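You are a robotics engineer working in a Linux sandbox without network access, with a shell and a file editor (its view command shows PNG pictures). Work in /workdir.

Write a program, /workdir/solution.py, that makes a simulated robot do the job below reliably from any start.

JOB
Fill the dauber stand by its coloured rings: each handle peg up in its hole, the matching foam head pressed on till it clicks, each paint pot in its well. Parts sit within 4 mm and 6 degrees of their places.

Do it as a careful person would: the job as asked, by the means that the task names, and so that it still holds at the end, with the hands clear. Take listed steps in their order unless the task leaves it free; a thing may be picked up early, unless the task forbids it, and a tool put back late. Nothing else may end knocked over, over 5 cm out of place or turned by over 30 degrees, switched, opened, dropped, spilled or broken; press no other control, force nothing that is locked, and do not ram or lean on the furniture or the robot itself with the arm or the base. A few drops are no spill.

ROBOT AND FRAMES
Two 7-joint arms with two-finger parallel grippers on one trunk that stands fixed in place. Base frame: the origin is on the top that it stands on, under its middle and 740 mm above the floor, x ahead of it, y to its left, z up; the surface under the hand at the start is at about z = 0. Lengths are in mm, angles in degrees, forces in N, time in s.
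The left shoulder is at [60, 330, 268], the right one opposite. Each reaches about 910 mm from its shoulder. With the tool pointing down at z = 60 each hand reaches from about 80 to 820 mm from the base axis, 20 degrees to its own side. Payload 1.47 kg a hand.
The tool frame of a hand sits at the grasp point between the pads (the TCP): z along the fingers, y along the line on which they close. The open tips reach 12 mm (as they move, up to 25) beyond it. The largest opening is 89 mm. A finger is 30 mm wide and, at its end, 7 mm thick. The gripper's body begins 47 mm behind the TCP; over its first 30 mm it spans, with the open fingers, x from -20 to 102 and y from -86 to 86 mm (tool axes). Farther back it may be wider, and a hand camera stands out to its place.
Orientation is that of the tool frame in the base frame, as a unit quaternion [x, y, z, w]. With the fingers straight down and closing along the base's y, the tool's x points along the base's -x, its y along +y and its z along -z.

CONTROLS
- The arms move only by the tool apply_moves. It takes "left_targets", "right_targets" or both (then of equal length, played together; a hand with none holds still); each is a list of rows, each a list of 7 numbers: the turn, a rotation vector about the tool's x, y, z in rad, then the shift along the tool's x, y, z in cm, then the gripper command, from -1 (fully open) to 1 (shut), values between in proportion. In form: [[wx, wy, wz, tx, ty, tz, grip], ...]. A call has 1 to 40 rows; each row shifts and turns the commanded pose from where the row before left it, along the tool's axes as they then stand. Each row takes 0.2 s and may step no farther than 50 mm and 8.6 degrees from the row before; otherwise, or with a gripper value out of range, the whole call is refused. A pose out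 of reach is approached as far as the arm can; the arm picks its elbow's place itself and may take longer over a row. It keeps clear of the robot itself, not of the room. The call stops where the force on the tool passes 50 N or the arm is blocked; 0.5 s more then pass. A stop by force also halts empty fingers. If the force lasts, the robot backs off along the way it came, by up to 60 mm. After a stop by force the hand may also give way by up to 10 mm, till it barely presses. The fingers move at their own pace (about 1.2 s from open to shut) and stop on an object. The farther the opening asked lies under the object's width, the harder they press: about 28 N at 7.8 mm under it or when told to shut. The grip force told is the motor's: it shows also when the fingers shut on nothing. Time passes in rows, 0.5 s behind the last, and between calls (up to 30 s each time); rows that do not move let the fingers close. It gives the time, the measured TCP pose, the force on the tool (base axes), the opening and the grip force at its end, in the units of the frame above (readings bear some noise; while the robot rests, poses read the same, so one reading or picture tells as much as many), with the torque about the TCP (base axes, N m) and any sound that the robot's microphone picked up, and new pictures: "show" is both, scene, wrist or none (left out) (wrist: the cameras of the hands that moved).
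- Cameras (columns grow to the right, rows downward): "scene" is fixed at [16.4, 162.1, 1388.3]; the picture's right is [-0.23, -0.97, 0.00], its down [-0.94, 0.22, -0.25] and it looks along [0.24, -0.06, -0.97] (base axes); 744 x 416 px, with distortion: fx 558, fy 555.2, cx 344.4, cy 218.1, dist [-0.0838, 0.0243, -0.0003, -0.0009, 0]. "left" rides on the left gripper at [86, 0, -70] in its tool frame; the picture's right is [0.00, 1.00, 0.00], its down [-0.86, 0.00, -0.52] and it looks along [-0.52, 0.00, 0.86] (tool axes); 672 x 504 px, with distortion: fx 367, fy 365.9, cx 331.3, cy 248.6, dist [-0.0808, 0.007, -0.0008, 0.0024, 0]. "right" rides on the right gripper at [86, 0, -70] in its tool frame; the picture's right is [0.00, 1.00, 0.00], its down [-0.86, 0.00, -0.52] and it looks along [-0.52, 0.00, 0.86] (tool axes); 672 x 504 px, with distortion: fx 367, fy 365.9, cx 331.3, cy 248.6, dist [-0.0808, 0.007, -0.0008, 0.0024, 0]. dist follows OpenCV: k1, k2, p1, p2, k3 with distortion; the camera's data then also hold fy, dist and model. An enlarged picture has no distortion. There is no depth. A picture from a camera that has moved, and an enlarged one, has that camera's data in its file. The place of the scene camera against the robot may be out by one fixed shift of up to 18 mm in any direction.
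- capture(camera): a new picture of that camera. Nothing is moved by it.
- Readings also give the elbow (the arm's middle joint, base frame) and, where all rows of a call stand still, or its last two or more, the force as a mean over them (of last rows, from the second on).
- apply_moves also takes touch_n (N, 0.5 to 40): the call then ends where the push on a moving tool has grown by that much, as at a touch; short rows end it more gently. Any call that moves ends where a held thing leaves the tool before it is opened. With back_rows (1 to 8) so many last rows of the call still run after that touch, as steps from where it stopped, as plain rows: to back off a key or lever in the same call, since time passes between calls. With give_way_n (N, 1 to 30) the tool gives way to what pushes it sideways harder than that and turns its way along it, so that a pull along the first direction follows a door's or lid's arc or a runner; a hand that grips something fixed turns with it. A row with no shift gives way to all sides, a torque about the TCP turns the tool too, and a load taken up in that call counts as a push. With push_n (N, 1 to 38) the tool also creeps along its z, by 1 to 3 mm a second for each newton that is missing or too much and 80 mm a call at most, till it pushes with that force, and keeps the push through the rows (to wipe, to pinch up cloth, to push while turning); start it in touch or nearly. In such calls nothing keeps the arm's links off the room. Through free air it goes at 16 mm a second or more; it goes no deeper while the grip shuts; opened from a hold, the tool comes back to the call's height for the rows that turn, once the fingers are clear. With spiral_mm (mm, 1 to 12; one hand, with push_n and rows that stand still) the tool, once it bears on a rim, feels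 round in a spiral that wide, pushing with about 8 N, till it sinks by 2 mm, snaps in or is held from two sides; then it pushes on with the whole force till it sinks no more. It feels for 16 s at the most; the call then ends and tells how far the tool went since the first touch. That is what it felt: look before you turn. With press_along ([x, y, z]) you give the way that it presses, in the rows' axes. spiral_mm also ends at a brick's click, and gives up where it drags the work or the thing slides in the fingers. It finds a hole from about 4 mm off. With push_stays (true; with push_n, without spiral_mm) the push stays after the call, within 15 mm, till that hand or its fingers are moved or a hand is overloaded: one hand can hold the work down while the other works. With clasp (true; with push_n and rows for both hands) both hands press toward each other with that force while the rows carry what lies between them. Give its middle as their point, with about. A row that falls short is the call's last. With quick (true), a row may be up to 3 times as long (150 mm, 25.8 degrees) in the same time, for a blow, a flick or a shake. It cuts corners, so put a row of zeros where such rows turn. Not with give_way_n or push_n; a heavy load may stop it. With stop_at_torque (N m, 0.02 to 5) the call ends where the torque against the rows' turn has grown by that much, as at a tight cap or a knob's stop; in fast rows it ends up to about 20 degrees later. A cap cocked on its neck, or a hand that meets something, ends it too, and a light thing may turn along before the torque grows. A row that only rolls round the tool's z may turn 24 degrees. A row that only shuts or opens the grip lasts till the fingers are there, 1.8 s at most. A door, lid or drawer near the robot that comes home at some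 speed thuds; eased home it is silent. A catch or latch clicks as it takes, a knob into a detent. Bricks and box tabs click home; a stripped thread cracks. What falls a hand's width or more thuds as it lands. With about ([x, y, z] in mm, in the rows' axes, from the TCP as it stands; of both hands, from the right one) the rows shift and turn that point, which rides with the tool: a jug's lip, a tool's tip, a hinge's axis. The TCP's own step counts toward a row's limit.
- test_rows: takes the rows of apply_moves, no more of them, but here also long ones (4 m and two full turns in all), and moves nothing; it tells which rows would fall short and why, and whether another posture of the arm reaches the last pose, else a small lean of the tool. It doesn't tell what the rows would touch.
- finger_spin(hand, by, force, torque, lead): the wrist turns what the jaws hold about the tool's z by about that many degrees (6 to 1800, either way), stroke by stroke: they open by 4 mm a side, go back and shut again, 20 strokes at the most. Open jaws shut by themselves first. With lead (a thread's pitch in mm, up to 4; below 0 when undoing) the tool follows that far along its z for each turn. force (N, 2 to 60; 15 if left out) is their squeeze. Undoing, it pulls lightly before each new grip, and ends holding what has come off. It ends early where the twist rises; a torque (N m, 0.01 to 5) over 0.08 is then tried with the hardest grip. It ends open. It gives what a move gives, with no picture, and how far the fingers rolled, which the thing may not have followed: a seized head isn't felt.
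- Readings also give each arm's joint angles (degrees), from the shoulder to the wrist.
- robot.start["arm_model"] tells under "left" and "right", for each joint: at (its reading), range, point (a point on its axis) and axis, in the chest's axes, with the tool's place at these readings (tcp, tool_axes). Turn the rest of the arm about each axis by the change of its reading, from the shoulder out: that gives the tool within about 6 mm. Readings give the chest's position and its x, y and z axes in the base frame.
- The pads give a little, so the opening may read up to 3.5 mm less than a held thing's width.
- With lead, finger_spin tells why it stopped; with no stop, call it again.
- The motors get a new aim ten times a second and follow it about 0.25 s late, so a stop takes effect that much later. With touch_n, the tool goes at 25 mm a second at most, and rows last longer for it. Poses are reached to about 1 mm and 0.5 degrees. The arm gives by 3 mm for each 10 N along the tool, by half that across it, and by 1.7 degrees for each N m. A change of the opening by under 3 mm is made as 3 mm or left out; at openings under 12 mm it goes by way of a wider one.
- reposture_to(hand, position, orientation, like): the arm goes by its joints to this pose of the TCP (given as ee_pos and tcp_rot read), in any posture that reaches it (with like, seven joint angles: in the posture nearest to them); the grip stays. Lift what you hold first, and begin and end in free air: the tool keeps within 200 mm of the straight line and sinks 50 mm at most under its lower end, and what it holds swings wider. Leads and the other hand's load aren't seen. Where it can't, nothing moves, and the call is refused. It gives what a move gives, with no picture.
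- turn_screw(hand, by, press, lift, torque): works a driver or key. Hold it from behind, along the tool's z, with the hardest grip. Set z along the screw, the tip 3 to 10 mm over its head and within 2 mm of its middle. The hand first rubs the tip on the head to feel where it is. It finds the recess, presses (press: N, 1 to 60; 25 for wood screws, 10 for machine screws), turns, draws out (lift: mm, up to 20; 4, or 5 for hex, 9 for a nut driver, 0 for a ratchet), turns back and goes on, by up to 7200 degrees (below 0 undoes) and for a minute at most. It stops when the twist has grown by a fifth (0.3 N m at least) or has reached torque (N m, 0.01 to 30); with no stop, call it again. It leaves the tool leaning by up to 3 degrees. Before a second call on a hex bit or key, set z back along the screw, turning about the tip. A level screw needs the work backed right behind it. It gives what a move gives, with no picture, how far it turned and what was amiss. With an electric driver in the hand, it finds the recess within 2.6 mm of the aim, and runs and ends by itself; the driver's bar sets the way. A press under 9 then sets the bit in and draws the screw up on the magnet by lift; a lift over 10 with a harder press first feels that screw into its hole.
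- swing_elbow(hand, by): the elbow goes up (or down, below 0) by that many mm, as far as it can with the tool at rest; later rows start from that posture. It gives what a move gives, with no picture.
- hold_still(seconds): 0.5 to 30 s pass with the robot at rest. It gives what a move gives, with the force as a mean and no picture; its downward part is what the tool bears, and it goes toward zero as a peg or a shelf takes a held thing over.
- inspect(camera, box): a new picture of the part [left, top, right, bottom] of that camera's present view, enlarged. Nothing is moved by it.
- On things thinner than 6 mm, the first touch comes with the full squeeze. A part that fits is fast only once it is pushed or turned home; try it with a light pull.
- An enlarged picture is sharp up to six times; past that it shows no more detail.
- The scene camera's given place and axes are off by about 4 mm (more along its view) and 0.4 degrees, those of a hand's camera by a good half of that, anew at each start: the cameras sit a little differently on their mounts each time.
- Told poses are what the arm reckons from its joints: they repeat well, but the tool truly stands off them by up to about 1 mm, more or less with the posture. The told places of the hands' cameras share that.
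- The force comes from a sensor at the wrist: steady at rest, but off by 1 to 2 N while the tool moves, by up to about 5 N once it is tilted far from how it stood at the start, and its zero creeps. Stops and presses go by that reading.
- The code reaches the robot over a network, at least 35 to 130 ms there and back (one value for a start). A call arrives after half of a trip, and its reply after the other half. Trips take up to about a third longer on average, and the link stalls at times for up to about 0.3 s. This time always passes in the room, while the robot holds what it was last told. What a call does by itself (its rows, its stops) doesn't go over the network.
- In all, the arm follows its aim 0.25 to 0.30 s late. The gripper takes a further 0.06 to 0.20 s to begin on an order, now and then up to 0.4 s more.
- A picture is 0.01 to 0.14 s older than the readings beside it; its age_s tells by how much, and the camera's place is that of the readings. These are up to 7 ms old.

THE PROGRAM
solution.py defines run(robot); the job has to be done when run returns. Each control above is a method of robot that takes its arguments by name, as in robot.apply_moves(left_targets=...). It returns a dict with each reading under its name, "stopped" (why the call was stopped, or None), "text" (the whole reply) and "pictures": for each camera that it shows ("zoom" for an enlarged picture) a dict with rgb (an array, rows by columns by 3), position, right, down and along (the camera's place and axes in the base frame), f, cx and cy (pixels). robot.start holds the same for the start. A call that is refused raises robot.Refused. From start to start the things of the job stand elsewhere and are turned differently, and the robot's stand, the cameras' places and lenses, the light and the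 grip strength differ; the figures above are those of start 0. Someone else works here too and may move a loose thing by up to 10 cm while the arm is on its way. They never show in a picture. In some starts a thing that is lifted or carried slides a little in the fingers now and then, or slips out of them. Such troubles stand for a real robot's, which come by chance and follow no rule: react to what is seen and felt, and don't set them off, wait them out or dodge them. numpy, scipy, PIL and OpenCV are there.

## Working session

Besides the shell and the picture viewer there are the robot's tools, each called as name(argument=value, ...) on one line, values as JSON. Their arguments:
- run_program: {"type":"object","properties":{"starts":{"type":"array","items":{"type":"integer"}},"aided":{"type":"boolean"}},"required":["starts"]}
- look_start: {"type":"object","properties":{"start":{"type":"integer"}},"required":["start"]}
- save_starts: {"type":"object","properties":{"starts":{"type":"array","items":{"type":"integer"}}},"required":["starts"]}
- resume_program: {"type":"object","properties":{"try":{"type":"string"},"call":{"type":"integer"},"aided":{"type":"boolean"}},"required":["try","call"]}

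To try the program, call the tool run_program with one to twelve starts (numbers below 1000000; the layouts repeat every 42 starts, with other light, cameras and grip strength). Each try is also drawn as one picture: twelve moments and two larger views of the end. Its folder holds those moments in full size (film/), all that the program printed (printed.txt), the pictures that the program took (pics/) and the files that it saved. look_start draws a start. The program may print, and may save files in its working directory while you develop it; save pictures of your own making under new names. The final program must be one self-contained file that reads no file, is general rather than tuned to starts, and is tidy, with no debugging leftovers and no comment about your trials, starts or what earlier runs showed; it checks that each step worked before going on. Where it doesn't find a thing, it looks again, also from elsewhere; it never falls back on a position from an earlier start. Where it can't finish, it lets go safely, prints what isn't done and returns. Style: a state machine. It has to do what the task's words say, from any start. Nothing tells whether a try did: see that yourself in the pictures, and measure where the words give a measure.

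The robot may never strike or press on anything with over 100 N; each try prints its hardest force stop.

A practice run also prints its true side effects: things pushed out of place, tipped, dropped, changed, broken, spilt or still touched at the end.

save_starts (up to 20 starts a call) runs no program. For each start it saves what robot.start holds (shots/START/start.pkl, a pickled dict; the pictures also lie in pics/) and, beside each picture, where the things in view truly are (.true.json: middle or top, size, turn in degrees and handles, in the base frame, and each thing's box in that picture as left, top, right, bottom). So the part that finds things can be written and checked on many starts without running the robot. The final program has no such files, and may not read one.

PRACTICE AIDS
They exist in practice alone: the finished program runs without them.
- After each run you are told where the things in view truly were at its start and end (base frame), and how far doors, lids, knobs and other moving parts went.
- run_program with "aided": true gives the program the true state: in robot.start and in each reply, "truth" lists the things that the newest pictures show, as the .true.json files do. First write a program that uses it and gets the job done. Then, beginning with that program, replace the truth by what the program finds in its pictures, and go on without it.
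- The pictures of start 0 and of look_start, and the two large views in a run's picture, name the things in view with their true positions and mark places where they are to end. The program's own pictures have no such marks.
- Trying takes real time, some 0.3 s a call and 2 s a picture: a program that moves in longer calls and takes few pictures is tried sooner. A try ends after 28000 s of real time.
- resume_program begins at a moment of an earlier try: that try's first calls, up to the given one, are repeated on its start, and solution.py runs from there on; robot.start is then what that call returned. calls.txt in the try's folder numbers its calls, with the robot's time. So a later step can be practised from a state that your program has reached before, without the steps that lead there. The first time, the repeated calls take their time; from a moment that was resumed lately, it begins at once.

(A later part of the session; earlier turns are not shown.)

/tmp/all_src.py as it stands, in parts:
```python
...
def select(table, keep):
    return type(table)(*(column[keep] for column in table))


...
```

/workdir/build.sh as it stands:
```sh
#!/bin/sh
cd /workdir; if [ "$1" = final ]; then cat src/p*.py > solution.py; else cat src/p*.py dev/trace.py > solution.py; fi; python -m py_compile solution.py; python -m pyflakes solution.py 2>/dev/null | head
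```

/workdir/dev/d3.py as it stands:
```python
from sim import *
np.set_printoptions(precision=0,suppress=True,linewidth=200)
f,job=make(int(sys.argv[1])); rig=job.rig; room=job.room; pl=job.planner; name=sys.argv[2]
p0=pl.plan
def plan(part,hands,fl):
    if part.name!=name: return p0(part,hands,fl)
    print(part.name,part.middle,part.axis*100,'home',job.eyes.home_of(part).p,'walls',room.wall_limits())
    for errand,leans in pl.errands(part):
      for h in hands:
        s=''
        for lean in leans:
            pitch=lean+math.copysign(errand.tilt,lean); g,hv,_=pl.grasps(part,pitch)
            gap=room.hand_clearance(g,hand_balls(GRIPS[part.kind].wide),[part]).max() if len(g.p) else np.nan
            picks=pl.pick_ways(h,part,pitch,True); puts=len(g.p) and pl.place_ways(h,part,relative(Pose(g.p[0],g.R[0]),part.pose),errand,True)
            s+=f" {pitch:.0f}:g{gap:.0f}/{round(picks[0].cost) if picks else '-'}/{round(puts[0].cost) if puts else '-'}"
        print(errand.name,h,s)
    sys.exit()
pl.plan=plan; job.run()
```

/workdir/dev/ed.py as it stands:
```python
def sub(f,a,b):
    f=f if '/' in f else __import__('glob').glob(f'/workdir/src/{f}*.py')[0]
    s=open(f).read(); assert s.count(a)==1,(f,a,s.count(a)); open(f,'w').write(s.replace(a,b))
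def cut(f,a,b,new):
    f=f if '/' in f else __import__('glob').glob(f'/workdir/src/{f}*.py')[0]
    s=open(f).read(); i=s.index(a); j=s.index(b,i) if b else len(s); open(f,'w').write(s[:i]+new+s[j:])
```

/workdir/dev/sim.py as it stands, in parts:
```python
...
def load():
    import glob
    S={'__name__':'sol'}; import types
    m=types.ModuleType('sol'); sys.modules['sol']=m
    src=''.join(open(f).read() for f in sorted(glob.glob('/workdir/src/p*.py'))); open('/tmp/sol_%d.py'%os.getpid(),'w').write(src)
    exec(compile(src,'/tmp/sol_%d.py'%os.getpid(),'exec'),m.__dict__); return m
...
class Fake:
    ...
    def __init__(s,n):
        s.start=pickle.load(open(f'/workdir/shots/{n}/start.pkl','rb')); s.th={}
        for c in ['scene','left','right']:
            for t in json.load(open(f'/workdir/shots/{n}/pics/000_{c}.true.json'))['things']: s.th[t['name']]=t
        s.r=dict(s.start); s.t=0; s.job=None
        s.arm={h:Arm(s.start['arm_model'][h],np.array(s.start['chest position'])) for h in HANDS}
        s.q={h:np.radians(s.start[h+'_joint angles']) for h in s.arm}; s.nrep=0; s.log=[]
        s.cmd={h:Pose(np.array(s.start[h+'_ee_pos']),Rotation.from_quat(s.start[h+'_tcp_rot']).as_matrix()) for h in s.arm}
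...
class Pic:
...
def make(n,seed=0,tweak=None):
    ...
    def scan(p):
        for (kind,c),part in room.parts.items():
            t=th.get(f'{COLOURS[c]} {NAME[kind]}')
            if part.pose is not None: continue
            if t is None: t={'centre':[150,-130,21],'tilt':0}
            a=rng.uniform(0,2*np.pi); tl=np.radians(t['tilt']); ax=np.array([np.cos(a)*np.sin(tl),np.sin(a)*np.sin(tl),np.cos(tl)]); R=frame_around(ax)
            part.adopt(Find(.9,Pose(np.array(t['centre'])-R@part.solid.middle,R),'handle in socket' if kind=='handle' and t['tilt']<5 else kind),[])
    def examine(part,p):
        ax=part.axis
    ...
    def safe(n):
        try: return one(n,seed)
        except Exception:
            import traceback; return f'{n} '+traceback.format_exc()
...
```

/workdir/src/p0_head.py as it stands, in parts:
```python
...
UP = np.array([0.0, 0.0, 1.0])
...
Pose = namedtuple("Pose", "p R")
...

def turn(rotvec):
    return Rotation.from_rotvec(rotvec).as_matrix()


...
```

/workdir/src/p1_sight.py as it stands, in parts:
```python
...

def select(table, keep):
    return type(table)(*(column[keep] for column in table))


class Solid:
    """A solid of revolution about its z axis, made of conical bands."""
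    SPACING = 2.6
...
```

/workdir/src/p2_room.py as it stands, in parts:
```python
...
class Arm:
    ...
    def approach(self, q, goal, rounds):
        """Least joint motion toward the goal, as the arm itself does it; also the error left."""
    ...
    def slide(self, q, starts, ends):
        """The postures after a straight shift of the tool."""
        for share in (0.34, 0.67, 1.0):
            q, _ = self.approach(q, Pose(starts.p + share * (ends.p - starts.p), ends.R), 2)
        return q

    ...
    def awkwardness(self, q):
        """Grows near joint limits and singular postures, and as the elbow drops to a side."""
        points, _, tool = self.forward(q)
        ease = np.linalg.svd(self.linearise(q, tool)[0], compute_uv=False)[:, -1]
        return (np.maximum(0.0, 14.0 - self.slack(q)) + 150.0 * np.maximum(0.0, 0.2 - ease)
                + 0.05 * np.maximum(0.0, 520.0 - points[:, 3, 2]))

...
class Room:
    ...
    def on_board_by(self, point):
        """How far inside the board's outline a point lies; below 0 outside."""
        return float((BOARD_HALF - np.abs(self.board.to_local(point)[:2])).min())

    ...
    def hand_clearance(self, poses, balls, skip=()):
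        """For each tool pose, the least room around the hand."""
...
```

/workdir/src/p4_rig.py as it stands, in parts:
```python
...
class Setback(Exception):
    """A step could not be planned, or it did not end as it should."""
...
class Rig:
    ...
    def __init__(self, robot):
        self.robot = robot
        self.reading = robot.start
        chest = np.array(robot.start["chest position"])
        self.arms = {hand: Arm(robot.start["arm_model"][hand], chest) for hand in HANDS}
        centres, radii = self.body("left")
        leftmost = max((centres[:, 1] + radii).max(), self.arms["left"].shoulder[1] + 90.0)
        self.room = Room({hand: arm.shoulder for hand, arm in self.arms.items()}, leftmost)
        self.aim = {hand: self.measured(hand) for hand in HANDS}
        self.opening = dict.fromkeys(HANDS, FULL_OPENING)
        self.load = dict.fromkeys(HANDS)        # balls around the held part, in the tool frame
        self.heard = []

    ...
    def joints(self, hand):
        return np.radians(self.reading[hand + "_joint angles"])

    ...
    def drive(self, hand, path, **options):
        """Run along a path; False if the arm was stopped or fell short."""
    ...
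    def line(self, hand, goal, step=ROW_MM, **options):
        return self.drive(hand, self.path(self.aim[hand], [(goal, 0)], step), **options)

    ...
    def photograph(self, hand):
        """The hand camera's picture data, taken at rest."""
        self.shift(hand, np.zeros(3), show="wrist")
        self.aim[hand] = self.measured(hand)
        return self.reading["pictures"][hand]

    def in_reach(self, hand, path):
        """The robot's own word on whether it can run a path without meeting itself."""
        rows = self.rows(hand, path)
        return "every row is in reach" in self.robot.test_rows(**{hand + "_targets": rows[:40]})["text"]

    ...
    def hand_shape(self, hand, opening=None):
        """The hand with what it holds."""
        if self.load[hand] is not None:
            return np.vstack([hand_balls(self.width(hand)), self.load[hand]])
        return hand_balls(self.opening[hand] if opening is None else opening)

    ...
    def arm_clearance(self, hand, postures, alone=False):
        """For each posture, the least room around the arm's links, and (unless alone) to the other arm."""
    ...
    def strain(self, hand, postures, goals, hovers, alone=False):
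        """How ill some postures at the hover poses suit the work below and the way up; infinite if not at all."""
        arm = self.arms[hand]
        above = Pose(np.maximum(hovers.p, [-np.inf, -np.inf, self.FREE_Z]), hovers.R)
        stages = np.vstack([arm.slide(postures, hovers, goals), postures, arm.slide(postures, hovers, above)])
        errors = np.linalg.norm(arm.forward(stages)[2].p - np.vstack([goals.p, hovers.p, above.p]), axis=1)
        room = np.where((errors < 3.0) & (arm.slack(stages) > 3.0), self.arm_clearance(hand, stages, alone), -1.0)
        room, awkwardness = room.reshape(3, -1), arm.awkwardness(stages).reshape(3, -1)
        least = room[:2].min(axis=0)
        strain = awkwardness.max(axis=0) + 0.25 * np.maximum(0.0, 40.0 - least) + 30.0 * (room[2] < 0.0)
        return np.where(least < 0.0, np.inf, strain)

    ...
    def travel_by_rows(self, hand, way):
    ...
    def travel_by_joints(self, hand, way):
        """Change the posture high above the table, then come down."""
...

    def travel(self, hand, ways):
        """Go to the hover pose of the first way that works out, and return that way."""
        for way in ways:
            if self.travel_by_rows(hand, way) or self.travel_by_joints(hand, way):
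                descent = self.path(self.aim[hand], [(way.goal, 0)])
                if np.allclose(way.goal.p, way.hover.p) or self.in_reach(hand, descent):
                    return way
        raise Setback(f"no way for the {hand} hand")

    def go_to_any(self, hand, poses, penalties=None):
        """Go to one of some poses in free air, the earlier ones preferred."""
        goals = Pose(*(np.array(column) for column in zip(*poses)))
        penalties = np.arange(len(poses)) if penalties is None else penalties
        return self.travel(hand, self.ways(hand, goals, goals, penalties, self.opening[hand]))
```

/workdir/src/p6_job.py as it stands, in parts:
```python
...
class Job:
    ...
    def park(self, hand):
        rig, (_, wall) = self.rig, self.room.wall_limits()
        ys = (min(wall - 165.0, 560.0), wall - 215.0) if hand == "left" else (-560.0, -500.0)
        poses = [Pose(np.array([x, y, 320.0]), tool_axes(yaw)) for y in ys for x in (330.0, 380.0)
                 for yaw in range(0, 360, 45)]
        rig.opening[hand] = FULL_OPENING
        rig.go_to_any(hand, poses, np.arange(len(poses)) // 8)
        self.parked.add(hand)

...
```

View /tmp/m.png

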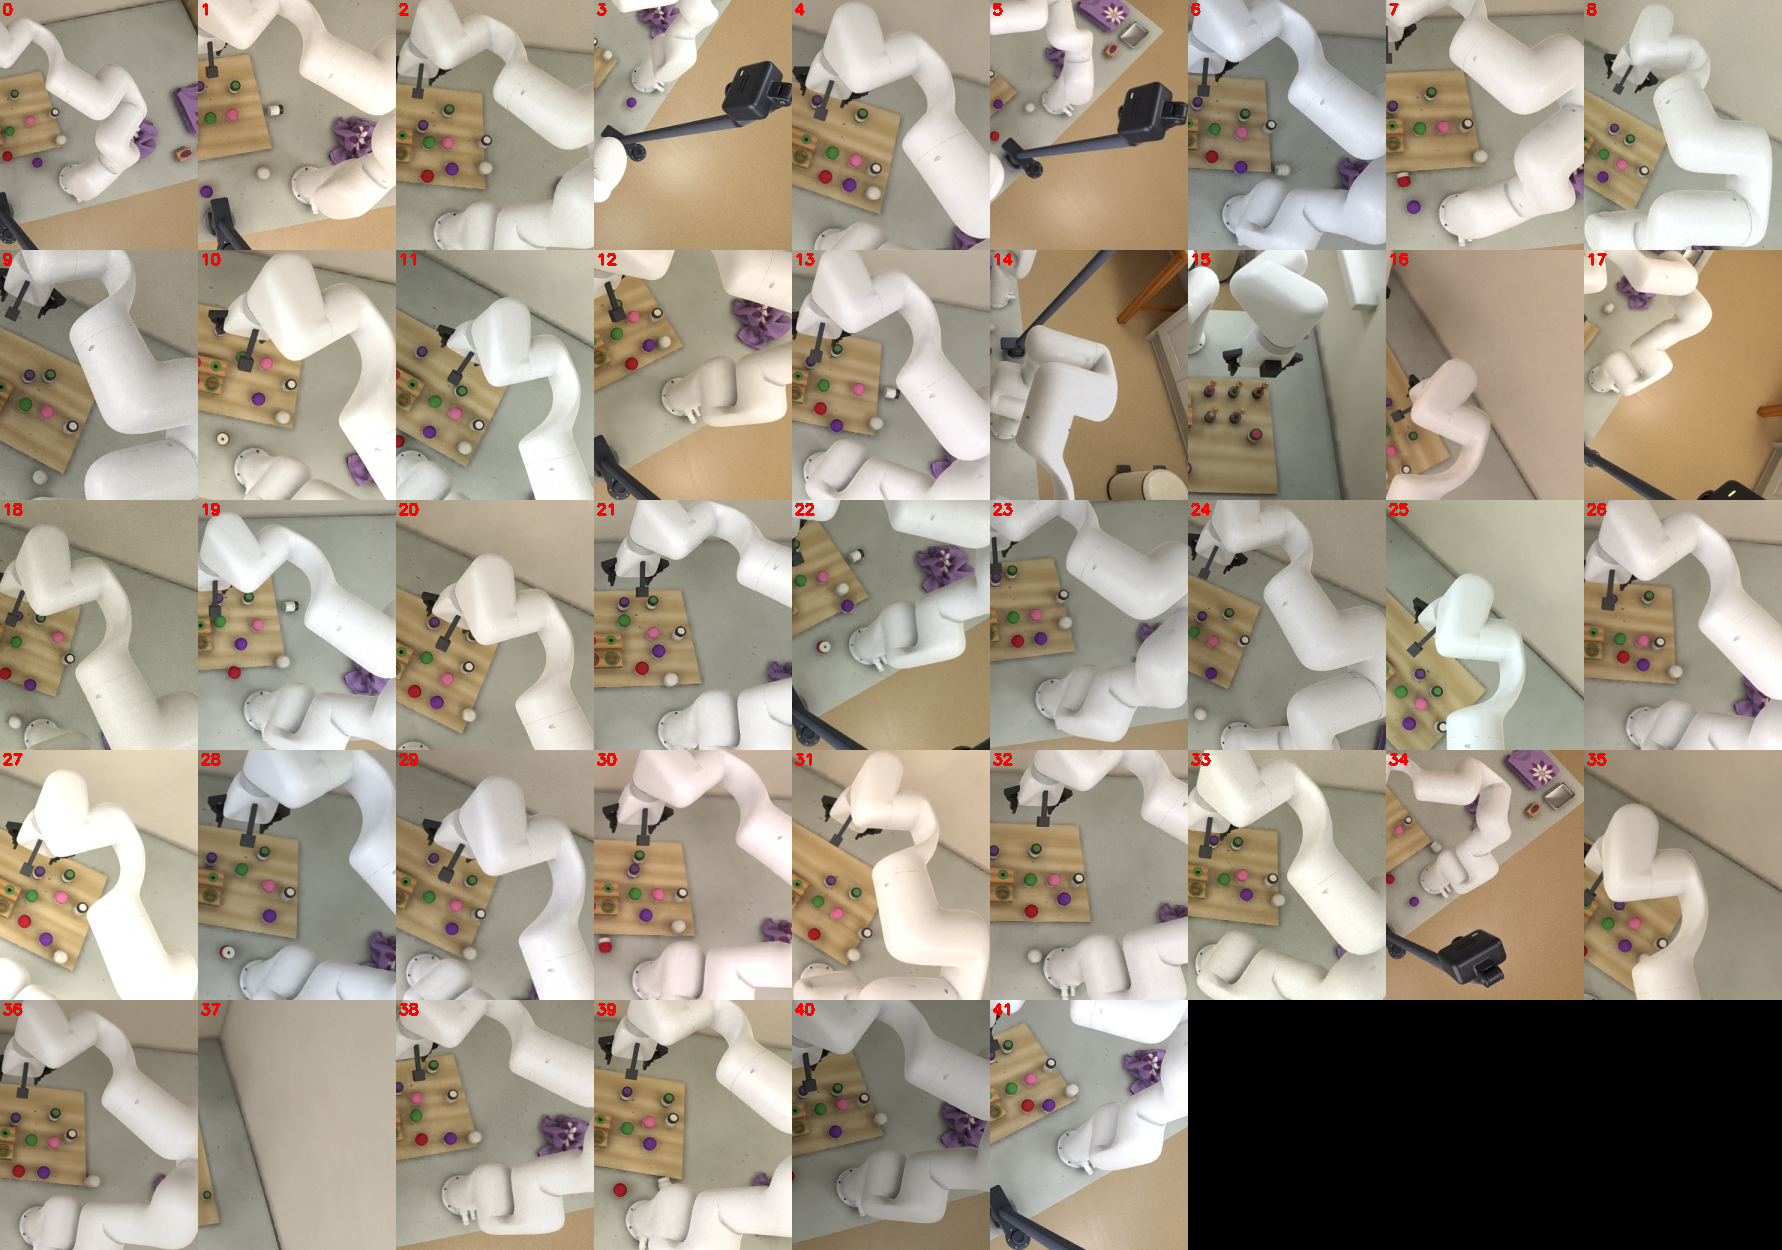

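```bash
cd /workdir; cat > /tmp/e1.py <<'EOF'
from ed import *
sub('p6','''ys = (min(wall - 165.0, 560.0), wall - 215.0) if hand == "left" else (-560.0, -500.0)''','''ys = (wall - 165.0, wall - 215.0) if hand == "left" else (-720.0, -560.0)''')
sub('p6','''np.arange(len(poses)) // 8)''','''4.0 * (np.arange(len(poses)) // 8))''')
sub('p1','''def select(table, keep):
    return type(table)(*(column[keep] for column in table))


''','')
sub('p0','''def turn(rotvec):''','''def select(table, keep):
    """Some rows of a named tuple of arrays."""
    return type(table)(*(column[keep] for column in table))


def turn(rotvec):''')
EOF
PYTHONPATH=dev python /tmp/e1.py; cd dev; (OMP_NUM_THREADS=1 python sim.py all > /tmp/sim.out 2>&1 &); sleep 570; cat /tmp/sim.out
```

```text
0 t 377 rep 3 cpu 37 l12 l0 l0 l12 l12 r0 r0 r0 r24 r24 r24 r24 r24 r18 l24
1 t 447 rep 2 cpu 44 l12 l0 l0 l0 l0 l12 l0 l24 r0 r24 r18 r24 r-62S r24 l18 l0S r18
2 t 388 rep 1 cpu 29 l12 l0 l0 l12 l12 r0 r24 r0 r18 r12 r18 r24 r24 l18 l24
3 t 402 rep 2 cpu 33 l12 l0 l0 l12 l12 r0 r0 r0 r18 l12 l24 l18 r24 r24 r24
4 t 385 rep 1 cpu 31 l12 l0 l0 l12 l12 r0 r12 r0 r18 r18 r18 r24 r24 l24 l18
5 t 398 rep 2 cpu 33 l12 l0 l0 l0 l0 l0 l12 r0 r0 l12 l18 r18 r24 r18 l24
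6 t 426 rep 1 cpu 41 l12 l0 l0 l12 l12 r0 r18 r0 r24 r35S r12 r18 r24 r24 l18 l-62S l24
7 t 399 rep 2 cpu 33 l12 l0 l0 l12 l12 l-62S l0 r0 r0 r24 r18 r18 r24 r24 l24 l18
8 t 385 rep 0 cpu 30 l18 l0 l12 l24 l18 r0 r12 r18 r12 r24 r24 r24 r24 l24 l24
9 t 405 rep 4 cpu 35 l12 l0 l0 l12 l12 l0 l18 r0 r0 l18 r24 r24 r24 r24 l24
10 t 429 rep 2 cpu 50 l12 l0 l0 l12 l12 r0 r12 r0 r124L r-55S r0 r24 r24 r24 r24 l24 l24
11 t 411 rep 6 cpu 43 l12 l0 l0 l18 l24 r12 r24 l24 r12 r24 r24 r18 r24 l18 l24
12 t 385 rep 2 cpu 29 l12 l0 l0 l12 l12 r0 r18 r0 r18 r18 r24 r24 r24 l24 l24
13 t 400 rep 2 cpu 40 l0 l0 l0 l12 l12 r0 r18 r24 r0 r12 r18 r24 r-62S l24 l24 l24
14 t 393 rep 3 cpu 35 l12 l0 l0 l0 l0 l0 l0 l12 r0 r18 r18 r24 r24 r18 l18
15 t 389 rep 2 cpu 33 l12 l0 l0 l0 l0 l0 l12 r12 r18 r24 r24 r18 r24 r18 l18
16 t 416 rep 3 cpu 34 l12 l0 l0 l18 l24 r12 r35 r24 r12 r18 r24 l24 l24 r24 l24
17 t 437 rep 4 cpu 53 l12 l0 l0 l18 l18 r0 r18 r0 r12 r-55S r0 r18 r24 r0S l18 l24 r18
      1x [] a view is left out: no way for the left hand
18 t 402 rep 4 cpu 35 l12 l0 l0 l12 l12 r0 r12 r24 r0 l24 l24 r24 r24 r24 r24
19 t 425 rep 1 cpu 42 l12 l0 l0 l12 l12 r0 r12 r24S r0 r0 r24 r18 r24 r-62S r24 l24 l18
20 t 386 rep 2 cpu 30 l12 l0 l0 l12 l12 r0 r12 r0 r18 r12 r24 r18 r24 l24 l24
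21 t 377 rep 2 cpu 31 l12 l0 l0 l12 l12 r0 r12 r0 r12 r24 r24 r24 r18 l24 l24
22 t 462 rep 3 cpu 53 l12 l0 l0 l12 l12 r0 r113L r-62S r0 r0 r18 r24 r24 r24 r-62S r24 l24 l18
23 t 387 rep 3 cpu 36 l12 l0 l0 l18 l12 r0 r12 r0 r18 r12 r18 r24 r24 l24 l24
24 t 384 rep 2 cpu 32 l12 l0 l0 l0 l0 l0 l35 r0 r12 r24 r24 r18 r18 l18 l24
25 t 388 rep 3 cpu 32 l12 l0 l0 l18 l24 r18 r24 r12 r12 r18 r18 r24 l18 l24 r24
26 t 432 rep 1 cpu 47 l12 l0 l0 l12 l12 r0 r12 r0 r18 r18 r24 r18 r24 l24 l89L r-62S r24
```

```bash
cd /workdir; sleep 280; tail -n +29 /tmp/sim.out; ./build.sh
```

```text
27 t 342 rep 3 cpu 79 l12 l0 l0 l18 l18 r0 r12 r0 r12 r12 r18 l18 l24 r24 r18 r18 r24 r35 r18 r24 r24 r18 r18 r35 r24 r24 r0S r18 r12S
      1x [] a view is left out: no way for the left hand
      8x [green pot] approach: no way for the left hand
      8x [white pot] approach: no way for the left hand
      1x [] Not done: white pot, green pot
28 t 447 rep 2 cpu 41 l12 l0 l0 l12 l12 r0 r12 r124L l45S l0 r0 r18 r24 r24 r24 l24 l24
29 t 394 rep 3 cpu 34 l12 l0 l12 l24 l24 r12 r18 r12 r24 r24 r24 r24 r24 l18 l24
30 t 410 rep 2 cpu 31 l0 l0 l0 l12 l12 l-62S r0 r0 r18 r0 r18 r24 r18 r24 l24 l24
31 t 389 rep 0 cpu 28 l18 l12 l12 l24 l18 r0 r24 r12 r24 r24 r18 r24 r24 l24 l18
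32 t 402 rep 4 cpu 39 l12 l0 l0 l18 l12 r0 r18 r0 r12 l24 l24 l24 r18 r24 r24
33 t 403 rep 5 cpu 41 l0 l0 l12 l12 l18 r24 r0 r0 r12 r0 r24 r18 r18 r0S l18 l24
      1x [] a view is left out: no way for the left hand
34 t 418 rep 0 cpu 31 l12 l0 l0 l12 l12 r0 r18 r0 l12 r-45S r0 r24 r24 r24 l24 l24
35 t 380 rep 2 cpu 27 l12 l0 l0 l12 l12 r0 r18 r0 r12 r0 r24 r24 r24 l24 l24
36 t 407 rep 2 cpu 32 l0 l0 l0 l12 l12 r24 r0 r24 r0 r24S r18 r24 r24 l24 l24 l24
37 t 422 rep 5 cpu 44 l12 l0 l0 l18 l18 r12 r24 r12 r0 r12 l24 l24 r24 r0S l18 r24
      1x [] a view is left out: no way for the left hand
38 t 380 rep 1 cpu 32 l12 l0 l0 l12 l12 r0 r0 r12 r18 r18 r24 r24 r18 l18 l24
39 t 372 rep 4 cpu 30 l12 l0 l0 l12 l12 r0 l18 r0 r12 r18 r0 r24 l24 l24
      8x [white head] approach: no hand can get at the white head
      1x [] Not done: white head
40 t 383 rep 0 cpu 25 l0 l0 l0 l12 l12 r12 r0 r18 r0 r12 r24 r18 r24 l24 l24
41 t 382 rep 1 cpu 20 l12 l0 l0 l12 l12 r0 r12 r0 r24 r18 r24 r24 r24 l24 l24
```

```bash
cd /workdir/dev; export OMP_NUM_THREADS=1; (python d1.py 27 1 > /tmp/a.out 2>&1; python d1.py 27 0 >> /tmp/a.out 2>&1) & python d3.py 39 "white head"; wait; cat /tmp/a.out; python - <<'EOF'
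import json
for n in (39,6):
  for c in ['scene','left','right']:
    for t in json.load(open(f'/workdir/shots/{n}/pics/000_{c}.true.json'))['things']:
        if t['name']=='white foam head': print(n,c,t)
EOF
```

```text
white head [ 175. -375.   20.] [ 26. -97.   3.] home [347. -20. 103.] walls [705. 540.]
STANDING right  0:gnan/-/- 12:gnan/-/- -12:gnan/-/- 18:gnan/-/- 24:gnan/-/- -24:gnan/-/- 35:g-1/-/15 -35:g-12/-/17 45:g-4/-/20 -45:g-4/-/20 55:g-5/-/- -55:g-5/-/23 62:g-6/-/- -62:g-6/-/23
STANDING left  0:gnan/-/- 12:gnan/-/- -12:gnan/-/- 18:gnan/-/- 24:gnan/-/- -24:gnan/-/- 35:g-1/-/17 -35:g-12/-/19 45:g-4/-/25 -45:g-4/-/22 55:g-5/-/- -55:g-5/-/25 62:g-6/-/- -62:g-6/-/24
LYING right  89:g-6/-/13 101:g-25/-/18 -101:g-25/-/18 107:g-31/-/18 113:g-34/-/18 -113:g-34/-/19 124:g-30/-/19 -124:g-30/-/21 134:g-16/-/23 -134:g-16/-/23 144:g-21/-/- -144:g-20/-/25 151:gnan/-/- -151:gnan/-/-
LYING left  89:g-6/-/17 101:g-25/-/20 -101:g-25/-/20 107:g-31/-/20 113:g-34/-/21 -113:g-34/-/21 124:g-30/-/21 -124:g-30/-/24 134:g-16/-/27 -134:g-16/-/25 144:g-21/-/- -144:g-20/-/27 151:gnan/-/- -151:gnan/-/-
a view is left out: no way for the left hand
green pot left 6 q [-12.  12.  79. 137. -53.  44. -73.] [288. -56. 113.] yaw 0 other [  40.  -25.  -80.  102.  -25.   83. -126.] [ 330. -720.  320.]
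  up follow@0/4 e0.10 [-32.  16. 103. 135. -52.  52. -76.]
 way 4 [330. 275. 320.] 180 [-34. -49.  29. 135.  21.  90. -14.]
    [(150, 6, 1), (200, 6, 0), (230, 6, 0), (290, 6, 0), (360, 6, 0)]
    direct follow@0/25 e0.05 [-37.  11. 102. 141. -52.  39. -83.]
    up OK hand [78. 77. 77.] arm [41. 40. 39.] walls#0 39 at [ -6. 288. 334.]
    up OK hand [78. 77. 77.] arm [41. 40. 39.] walls#0 39 at [ -6. 288. 334.]
 way 4 [330. 275. 320.] 135 [-33. -48.  29. 135.  21.  89. -58.]
    [(150, 6, 1), (200, 6, 0), (230, 6, 0), (290, 6, 0), (360, 6, 0)]
    direct blocked hand [ 22.  22.   7.  -1.  11.  10.  14.  24.  36.  54.  75.  98. 110. 110. 119. 117. 115. 126. 137. 123.  99.] arm [  22.   23.   17.    3.  -10.  -23.  -36.  -54.  -72.  -89. -105. -121. -136. -150. -162. -172. -181. -188. -194. -197. -199.] walls#2 -199 at [ 28. 554. 462.]
    up OK hand [99. 99. 99.] arm [40. 39. 38.] walls#0 38 at [ -7. 290. 335.]
    up OK hand [99. 99. 99.] arm [40. 39. 38.] walls#0 38 at [ -7. 290. 335.]
None left 0 q [  4. -24.  20. 139.  19.  64. -96.] [367. 144. 226.] yaw 70 other [ 14.  -3. -68. 103.  -3.  78.  -8.] [ 330. -720.  320.]
  up OK hand [105. 110. 126.] arm [18. 17. 17.] walls#0 17 at [ 15. 333. 360.]
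39 scene {'name': 'white foam head', 'centre': [175.0, -375.0, 20.0], 'size': [41.0, 41.0, 42.0], 'yaw': -70.0, 'tilt': 88, 'foot_top_z': [-4.0, 44.0], 'box': [520, 294, 544, 316]}
39 left {'name': 'white foam head', 'centre': [175.0, -375.0, 20.0], 'size': [41.0, 41.0, 42.0], 'yaw': -70.0, 'tilt': 88, 'foot_top_z': [-4.0, 44.0]}
39 right {'name': 'white foam head', 'centre': [175.0, -375.0, 20.0], 'size': [41.0, 41.0, 42.0], 'yaw': -70.0, 'tilt': 88, 'foot_top_z': [-4.0, 44.0]}
6 scene {'name': 'white foam head', 'centre': [213.0, -465.0, 20.0], 'size': [41.0, 41.0, 42.0], 'yaw': -172.0, 'tilt': 88, 'foot_top_z': [-4.0, 44.0], 'box': [559, 272, 584, 292]}
6 left {'name': 'white foam head', 'centre': [213.0, -465.0, 20.0], 'size': [41.0, 41.0, 42.0], 'yaw': -172.0, 'tilt': 88, 'foot_top_z': [-4.0, 44.0]}
6 right {'name': 'white foam head', 'centre': [213.0, -465.0, 20.0], 'size': [41.0, 41.0, 42.0], 'yaw': -172.0, 'tilt': 88, 'foot_top_z': [-4.0, 44.0], 'box': [-13, -15, 22, 5]}
```

```bash
cd /workdir; python - <<'EOF'
import pickle,numpy as np,cv2,json
T=[]
for n in range(42):
    S=pickle.load(open(f'shots/{n}/start.pkl','rb'))
    done=set()
    for c in ('right','left','scene'):
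      P=S['pictures'][c]; im=P['rgb']
      for t in json.load(open(f'shots/{n}/pics/000_{c}.true.json'))['things']:
        if 45<t.get('tilt',0)<135 and 'box' in t and t['name'] not in done and ('head' in t['name'] or 'pot' in t['name'] or 'handle' in t['name']):
            b=t['box']; cx,cy=(b[0]+b[2])/2,(b[1]+b[3])/2
            if not(10<cx<im.shape[1]-10 and 10<cy<im.shape[0]-10): continue
            done.add(t['name']); r=max(b[2]-b[0],b[3]-b[1])*1.3; k=120/r
            A=np.array([[k,0,120-k*cx],[0,k,120-k*cy]]); tile=cv2.warpAffine(im,A,(240,240),flags=cv2.INTER_CUBIC)
            def pr(p):
                d=np.array(p)-P['position']; z=d@P['along']; return np.array([d@P['right'],d@P['down']])/z*P['f']
            a=np.radians(t['yaw']); c0=np.array(t['centre']); 
            for v,col in ((np.array([np.cos(a),np.sin(a),0]),(255,0,0)),(np.array([1,0,0]),(0,0,255))):
                e=(pr(c0+45*v)-pr(c0))*k+120; s=(pr(c0+28*v)-pr(c0))*k+120
                cv2.line(tile,tuple(map(int,s)),tuple(map(int,e)),col,2)
            cv2.putText(tile,f"{n} {t['name'][:3]} {t['name'][-4:]} y{t['yaw']:.0f} t{t['tilt']}",(2,14),0,.5,(255,0,0),1); cv2.putText(tile,str(t['centre']),(2,232),0,.5,(255,0,0),1); T.append(tile)
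while len(T)%6: T.append(T[0]*0)
cv2.imwrite('/tmp/m.png',np.vstack([np.hstack(T[i:i+6]) for i in range(0,len(T),6)])[:,:,::-1])
EOF
```

```text
(no output)
```

View /tmp/m.png

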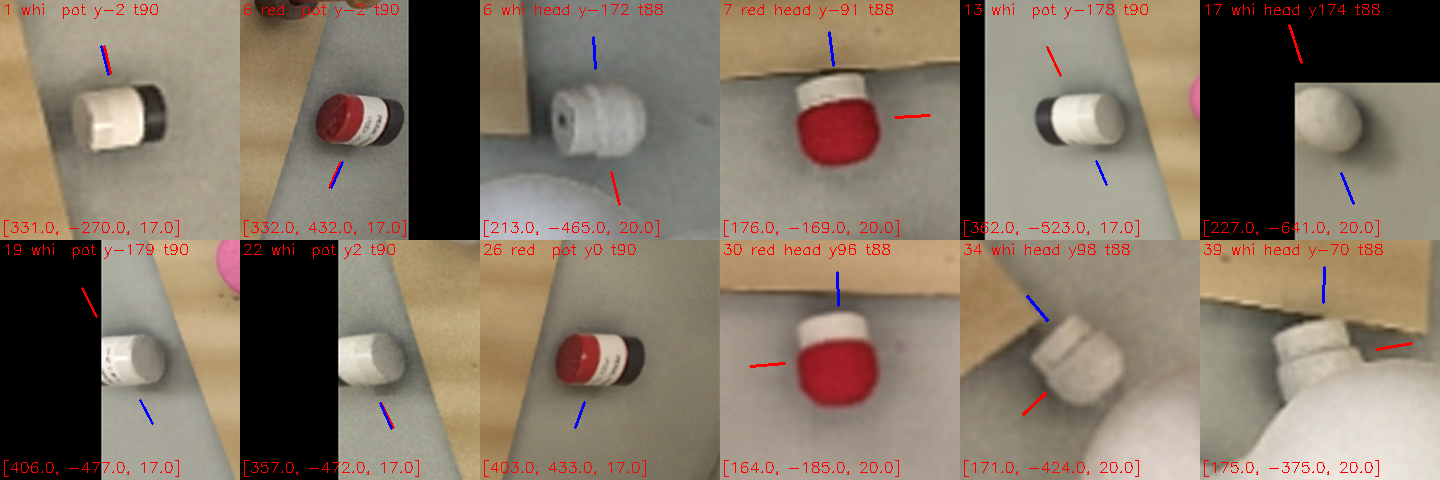

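```bash
cd /workdir; cat > /tmp/e1.py <<'EOF'
from ed import *
sub('/workdir/dev/sim.py',"a=rng.uniform(0,2*np.pi); tl=","""a=rng.uniform(0,2*np.pi)
            if 5<t['tilt']<135 and seed<10: a=min(np.radians(t['yaw']+np.array([90,-90])),key=lambda a:room.on_board_by(np.array(t['centre'])+20*np.array([np.cos(a),np.sin(a),0])))
            tl=""")
cut('p4','''        above = Pose(np.maximum(hovers.p''','''        errors =''','''        above = Pose(np.maximum(hovers.p, [-np.inf, -np.inf, self.FREE_Z]), hovers.R)
        halfway = Pose((hovers.p + above.p) / 2, hovers.R)
        risen = arm.slide(postures, hovers, halfway)
        stages = np.vstack([arm.slide(postures, hovers, goals), postures, risen, arm.slide(risen, halfway, above)])
''')
sub('p4','np.vstack([goals.p, hovers.p, above.p]), axis=1)','np.vstack([goals.p, hovers.p, halfway.p, above.p]),\n                                axis=1)')
sub('p4','room.reshape(3, -1), arm.awkwardness(stages).reshape(3, -1)','room.reshape(4, -1), arm.awkwardness(stages).reshape(4, -1)')
sub('p4','30.0 * (room[2] < 0.0)','30.0 * (room.min(axis=0) < 0.0)')
sub('p2','''        for share in (0.34, 0.67, 1.0):
            q, _ = self.approach(q, Pose(starts.p + share * (ends.p - starts.p), ends.R), 2)''','''        for share in (0.5, 1.0, 1.0):
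            q, _ = self.approach(q, Pose(starts.p + share * (ends.p - starts.p), ends.R), 2)''')
cut('p4','''    def travel(self, hand, ways):''','''    def go_to_any''','''    def rise(self, hand):
        """Lift the hand slowly, out of a posture from which no route can be foreseen; False if that isn't safe."""
        start = self.aim[hand]
        top = Pose(start.p + 70.0 * UP, start.R)
        path, postures = self.path(start, [(top, 0)], 12.0), self.arms[hand].slide(self.joints(hand)[None], start, top)
        return (start.p[2] < self.FREE_Z and self.room.hand_clearance(path, self.hand_shape(hand)).min() > 0.0
                and self.arm_clearance(hand, postures)[0] > 0.0 and self.in_reach(hand, path) and self.drive(hand, path))

    def travel(self, hand, ways):
        """Go to the hover pose of the first way that works out, and return that way."""
        for way in ways:
            if self.travel_by_rows(hand, way) or self.travel_by_joints(hand, way):
                descent = self.path(self.aim[hand], [(way.goal, 0)])
                if np.allclose(way.goal.p, way.hover.p) or self.in_reach(hand, descent):
                    return way
        if ways and self.rise(hand):
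            return self.travel(hand, ways)
        raise Setback(f"no way for the {hand} hand")

''')
EOF
PYTHONPATH=dev python /tmp/e1.py; cd dev; OMP_NUM_THREADS=1 timeout 570 python sim.py 27 39 34 6 7 17 30 1 13 19 22 26 36
```

```text
27 t 389 rep 3 cpu 31 l12 l0 l0 l18 l18 r0 r12 r0 r12 r12 r18 l18 l24 r24 r18
      1x [] a view is left out: no way for the left hand
39 t 435 rep 4 cpu 43 l12 l0 l0 l12 l12 r0 l18 r0 r12 r-144L r35S r0 r18 r24 r24 l24 l24
34 t 437 rep 1 cpu 30 l12 l0 l0 l12 l12 r0 r24 r0 l12 r-124L r-62S r0 r24 r24 r24 l24 l24
6 t 447 rep 1 cpu 47 l12 l0 l0 l12 l12 r0 r18 r0 r24 r-62S r24 r18 r24 r24 l18 l89L l-62S l24
7 t 415 rep 4 cpu 27 l12 l0 l0 l12 l12 l-55S l0 r0 r0 l12 r24 r18 r24 r24 l24 l18
17 t 435 rep 5 cpu 45 l12 l12 l0 l18 l18 r0 r18 r0 r12 r-62S r0 r18 r24 r0S l18 l24 r18
      1x [] a view is left out: no way for the left hand
30 t 434 rep 0 cpu 37 l0 l0 l0 l12 l12 r113L r-55S r0 r0 r18 r0 r18 r24 r18 r24 l24 l24
1 t 447 rep 2 cpu 41 l12 l0 l0 l0 l0 l12 l0 l24 r0 r24 r18 r24 r-62S r24 l18 l0S r18
13 t 405 rep 1 cpu 25 l0 l0 l0 l12 l12 r0 r18 r24 r0 r12 r18 r24 r-62S l24 l24 l24
19 t 439 rep 4 cpu 46 l12 l0 l0 l12 l12 r0 r12 l24S l0 r0 r24 r18 r24 r-62S r24 l24 l18
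22 t 464 rep 3 cpu 35 l12 l0 l0 l12 l12 r0 r113L r-62S r0 r0 r18 r24 r24 r24 r-62S r24 l24 l18
26 t 425 rep 0 cpu 32 l12 l0 l0 l12 l12 r0 r12 r0 r18 r18 r24 r18 r24 l24 l89L l-62S l24
36 t 411 rep 2 cpu 37 l0 l0 l0 l12 l12 r24 r0 r24 r0 r0S r0 r24 r24 l24 l24 l24
```

```bash
cd /workdir; ./build.sh; df -h . | tail -1; du -sh runs
```

```text
/dev/vda        252G  2.3G   79G   3% /
514M	runs
```

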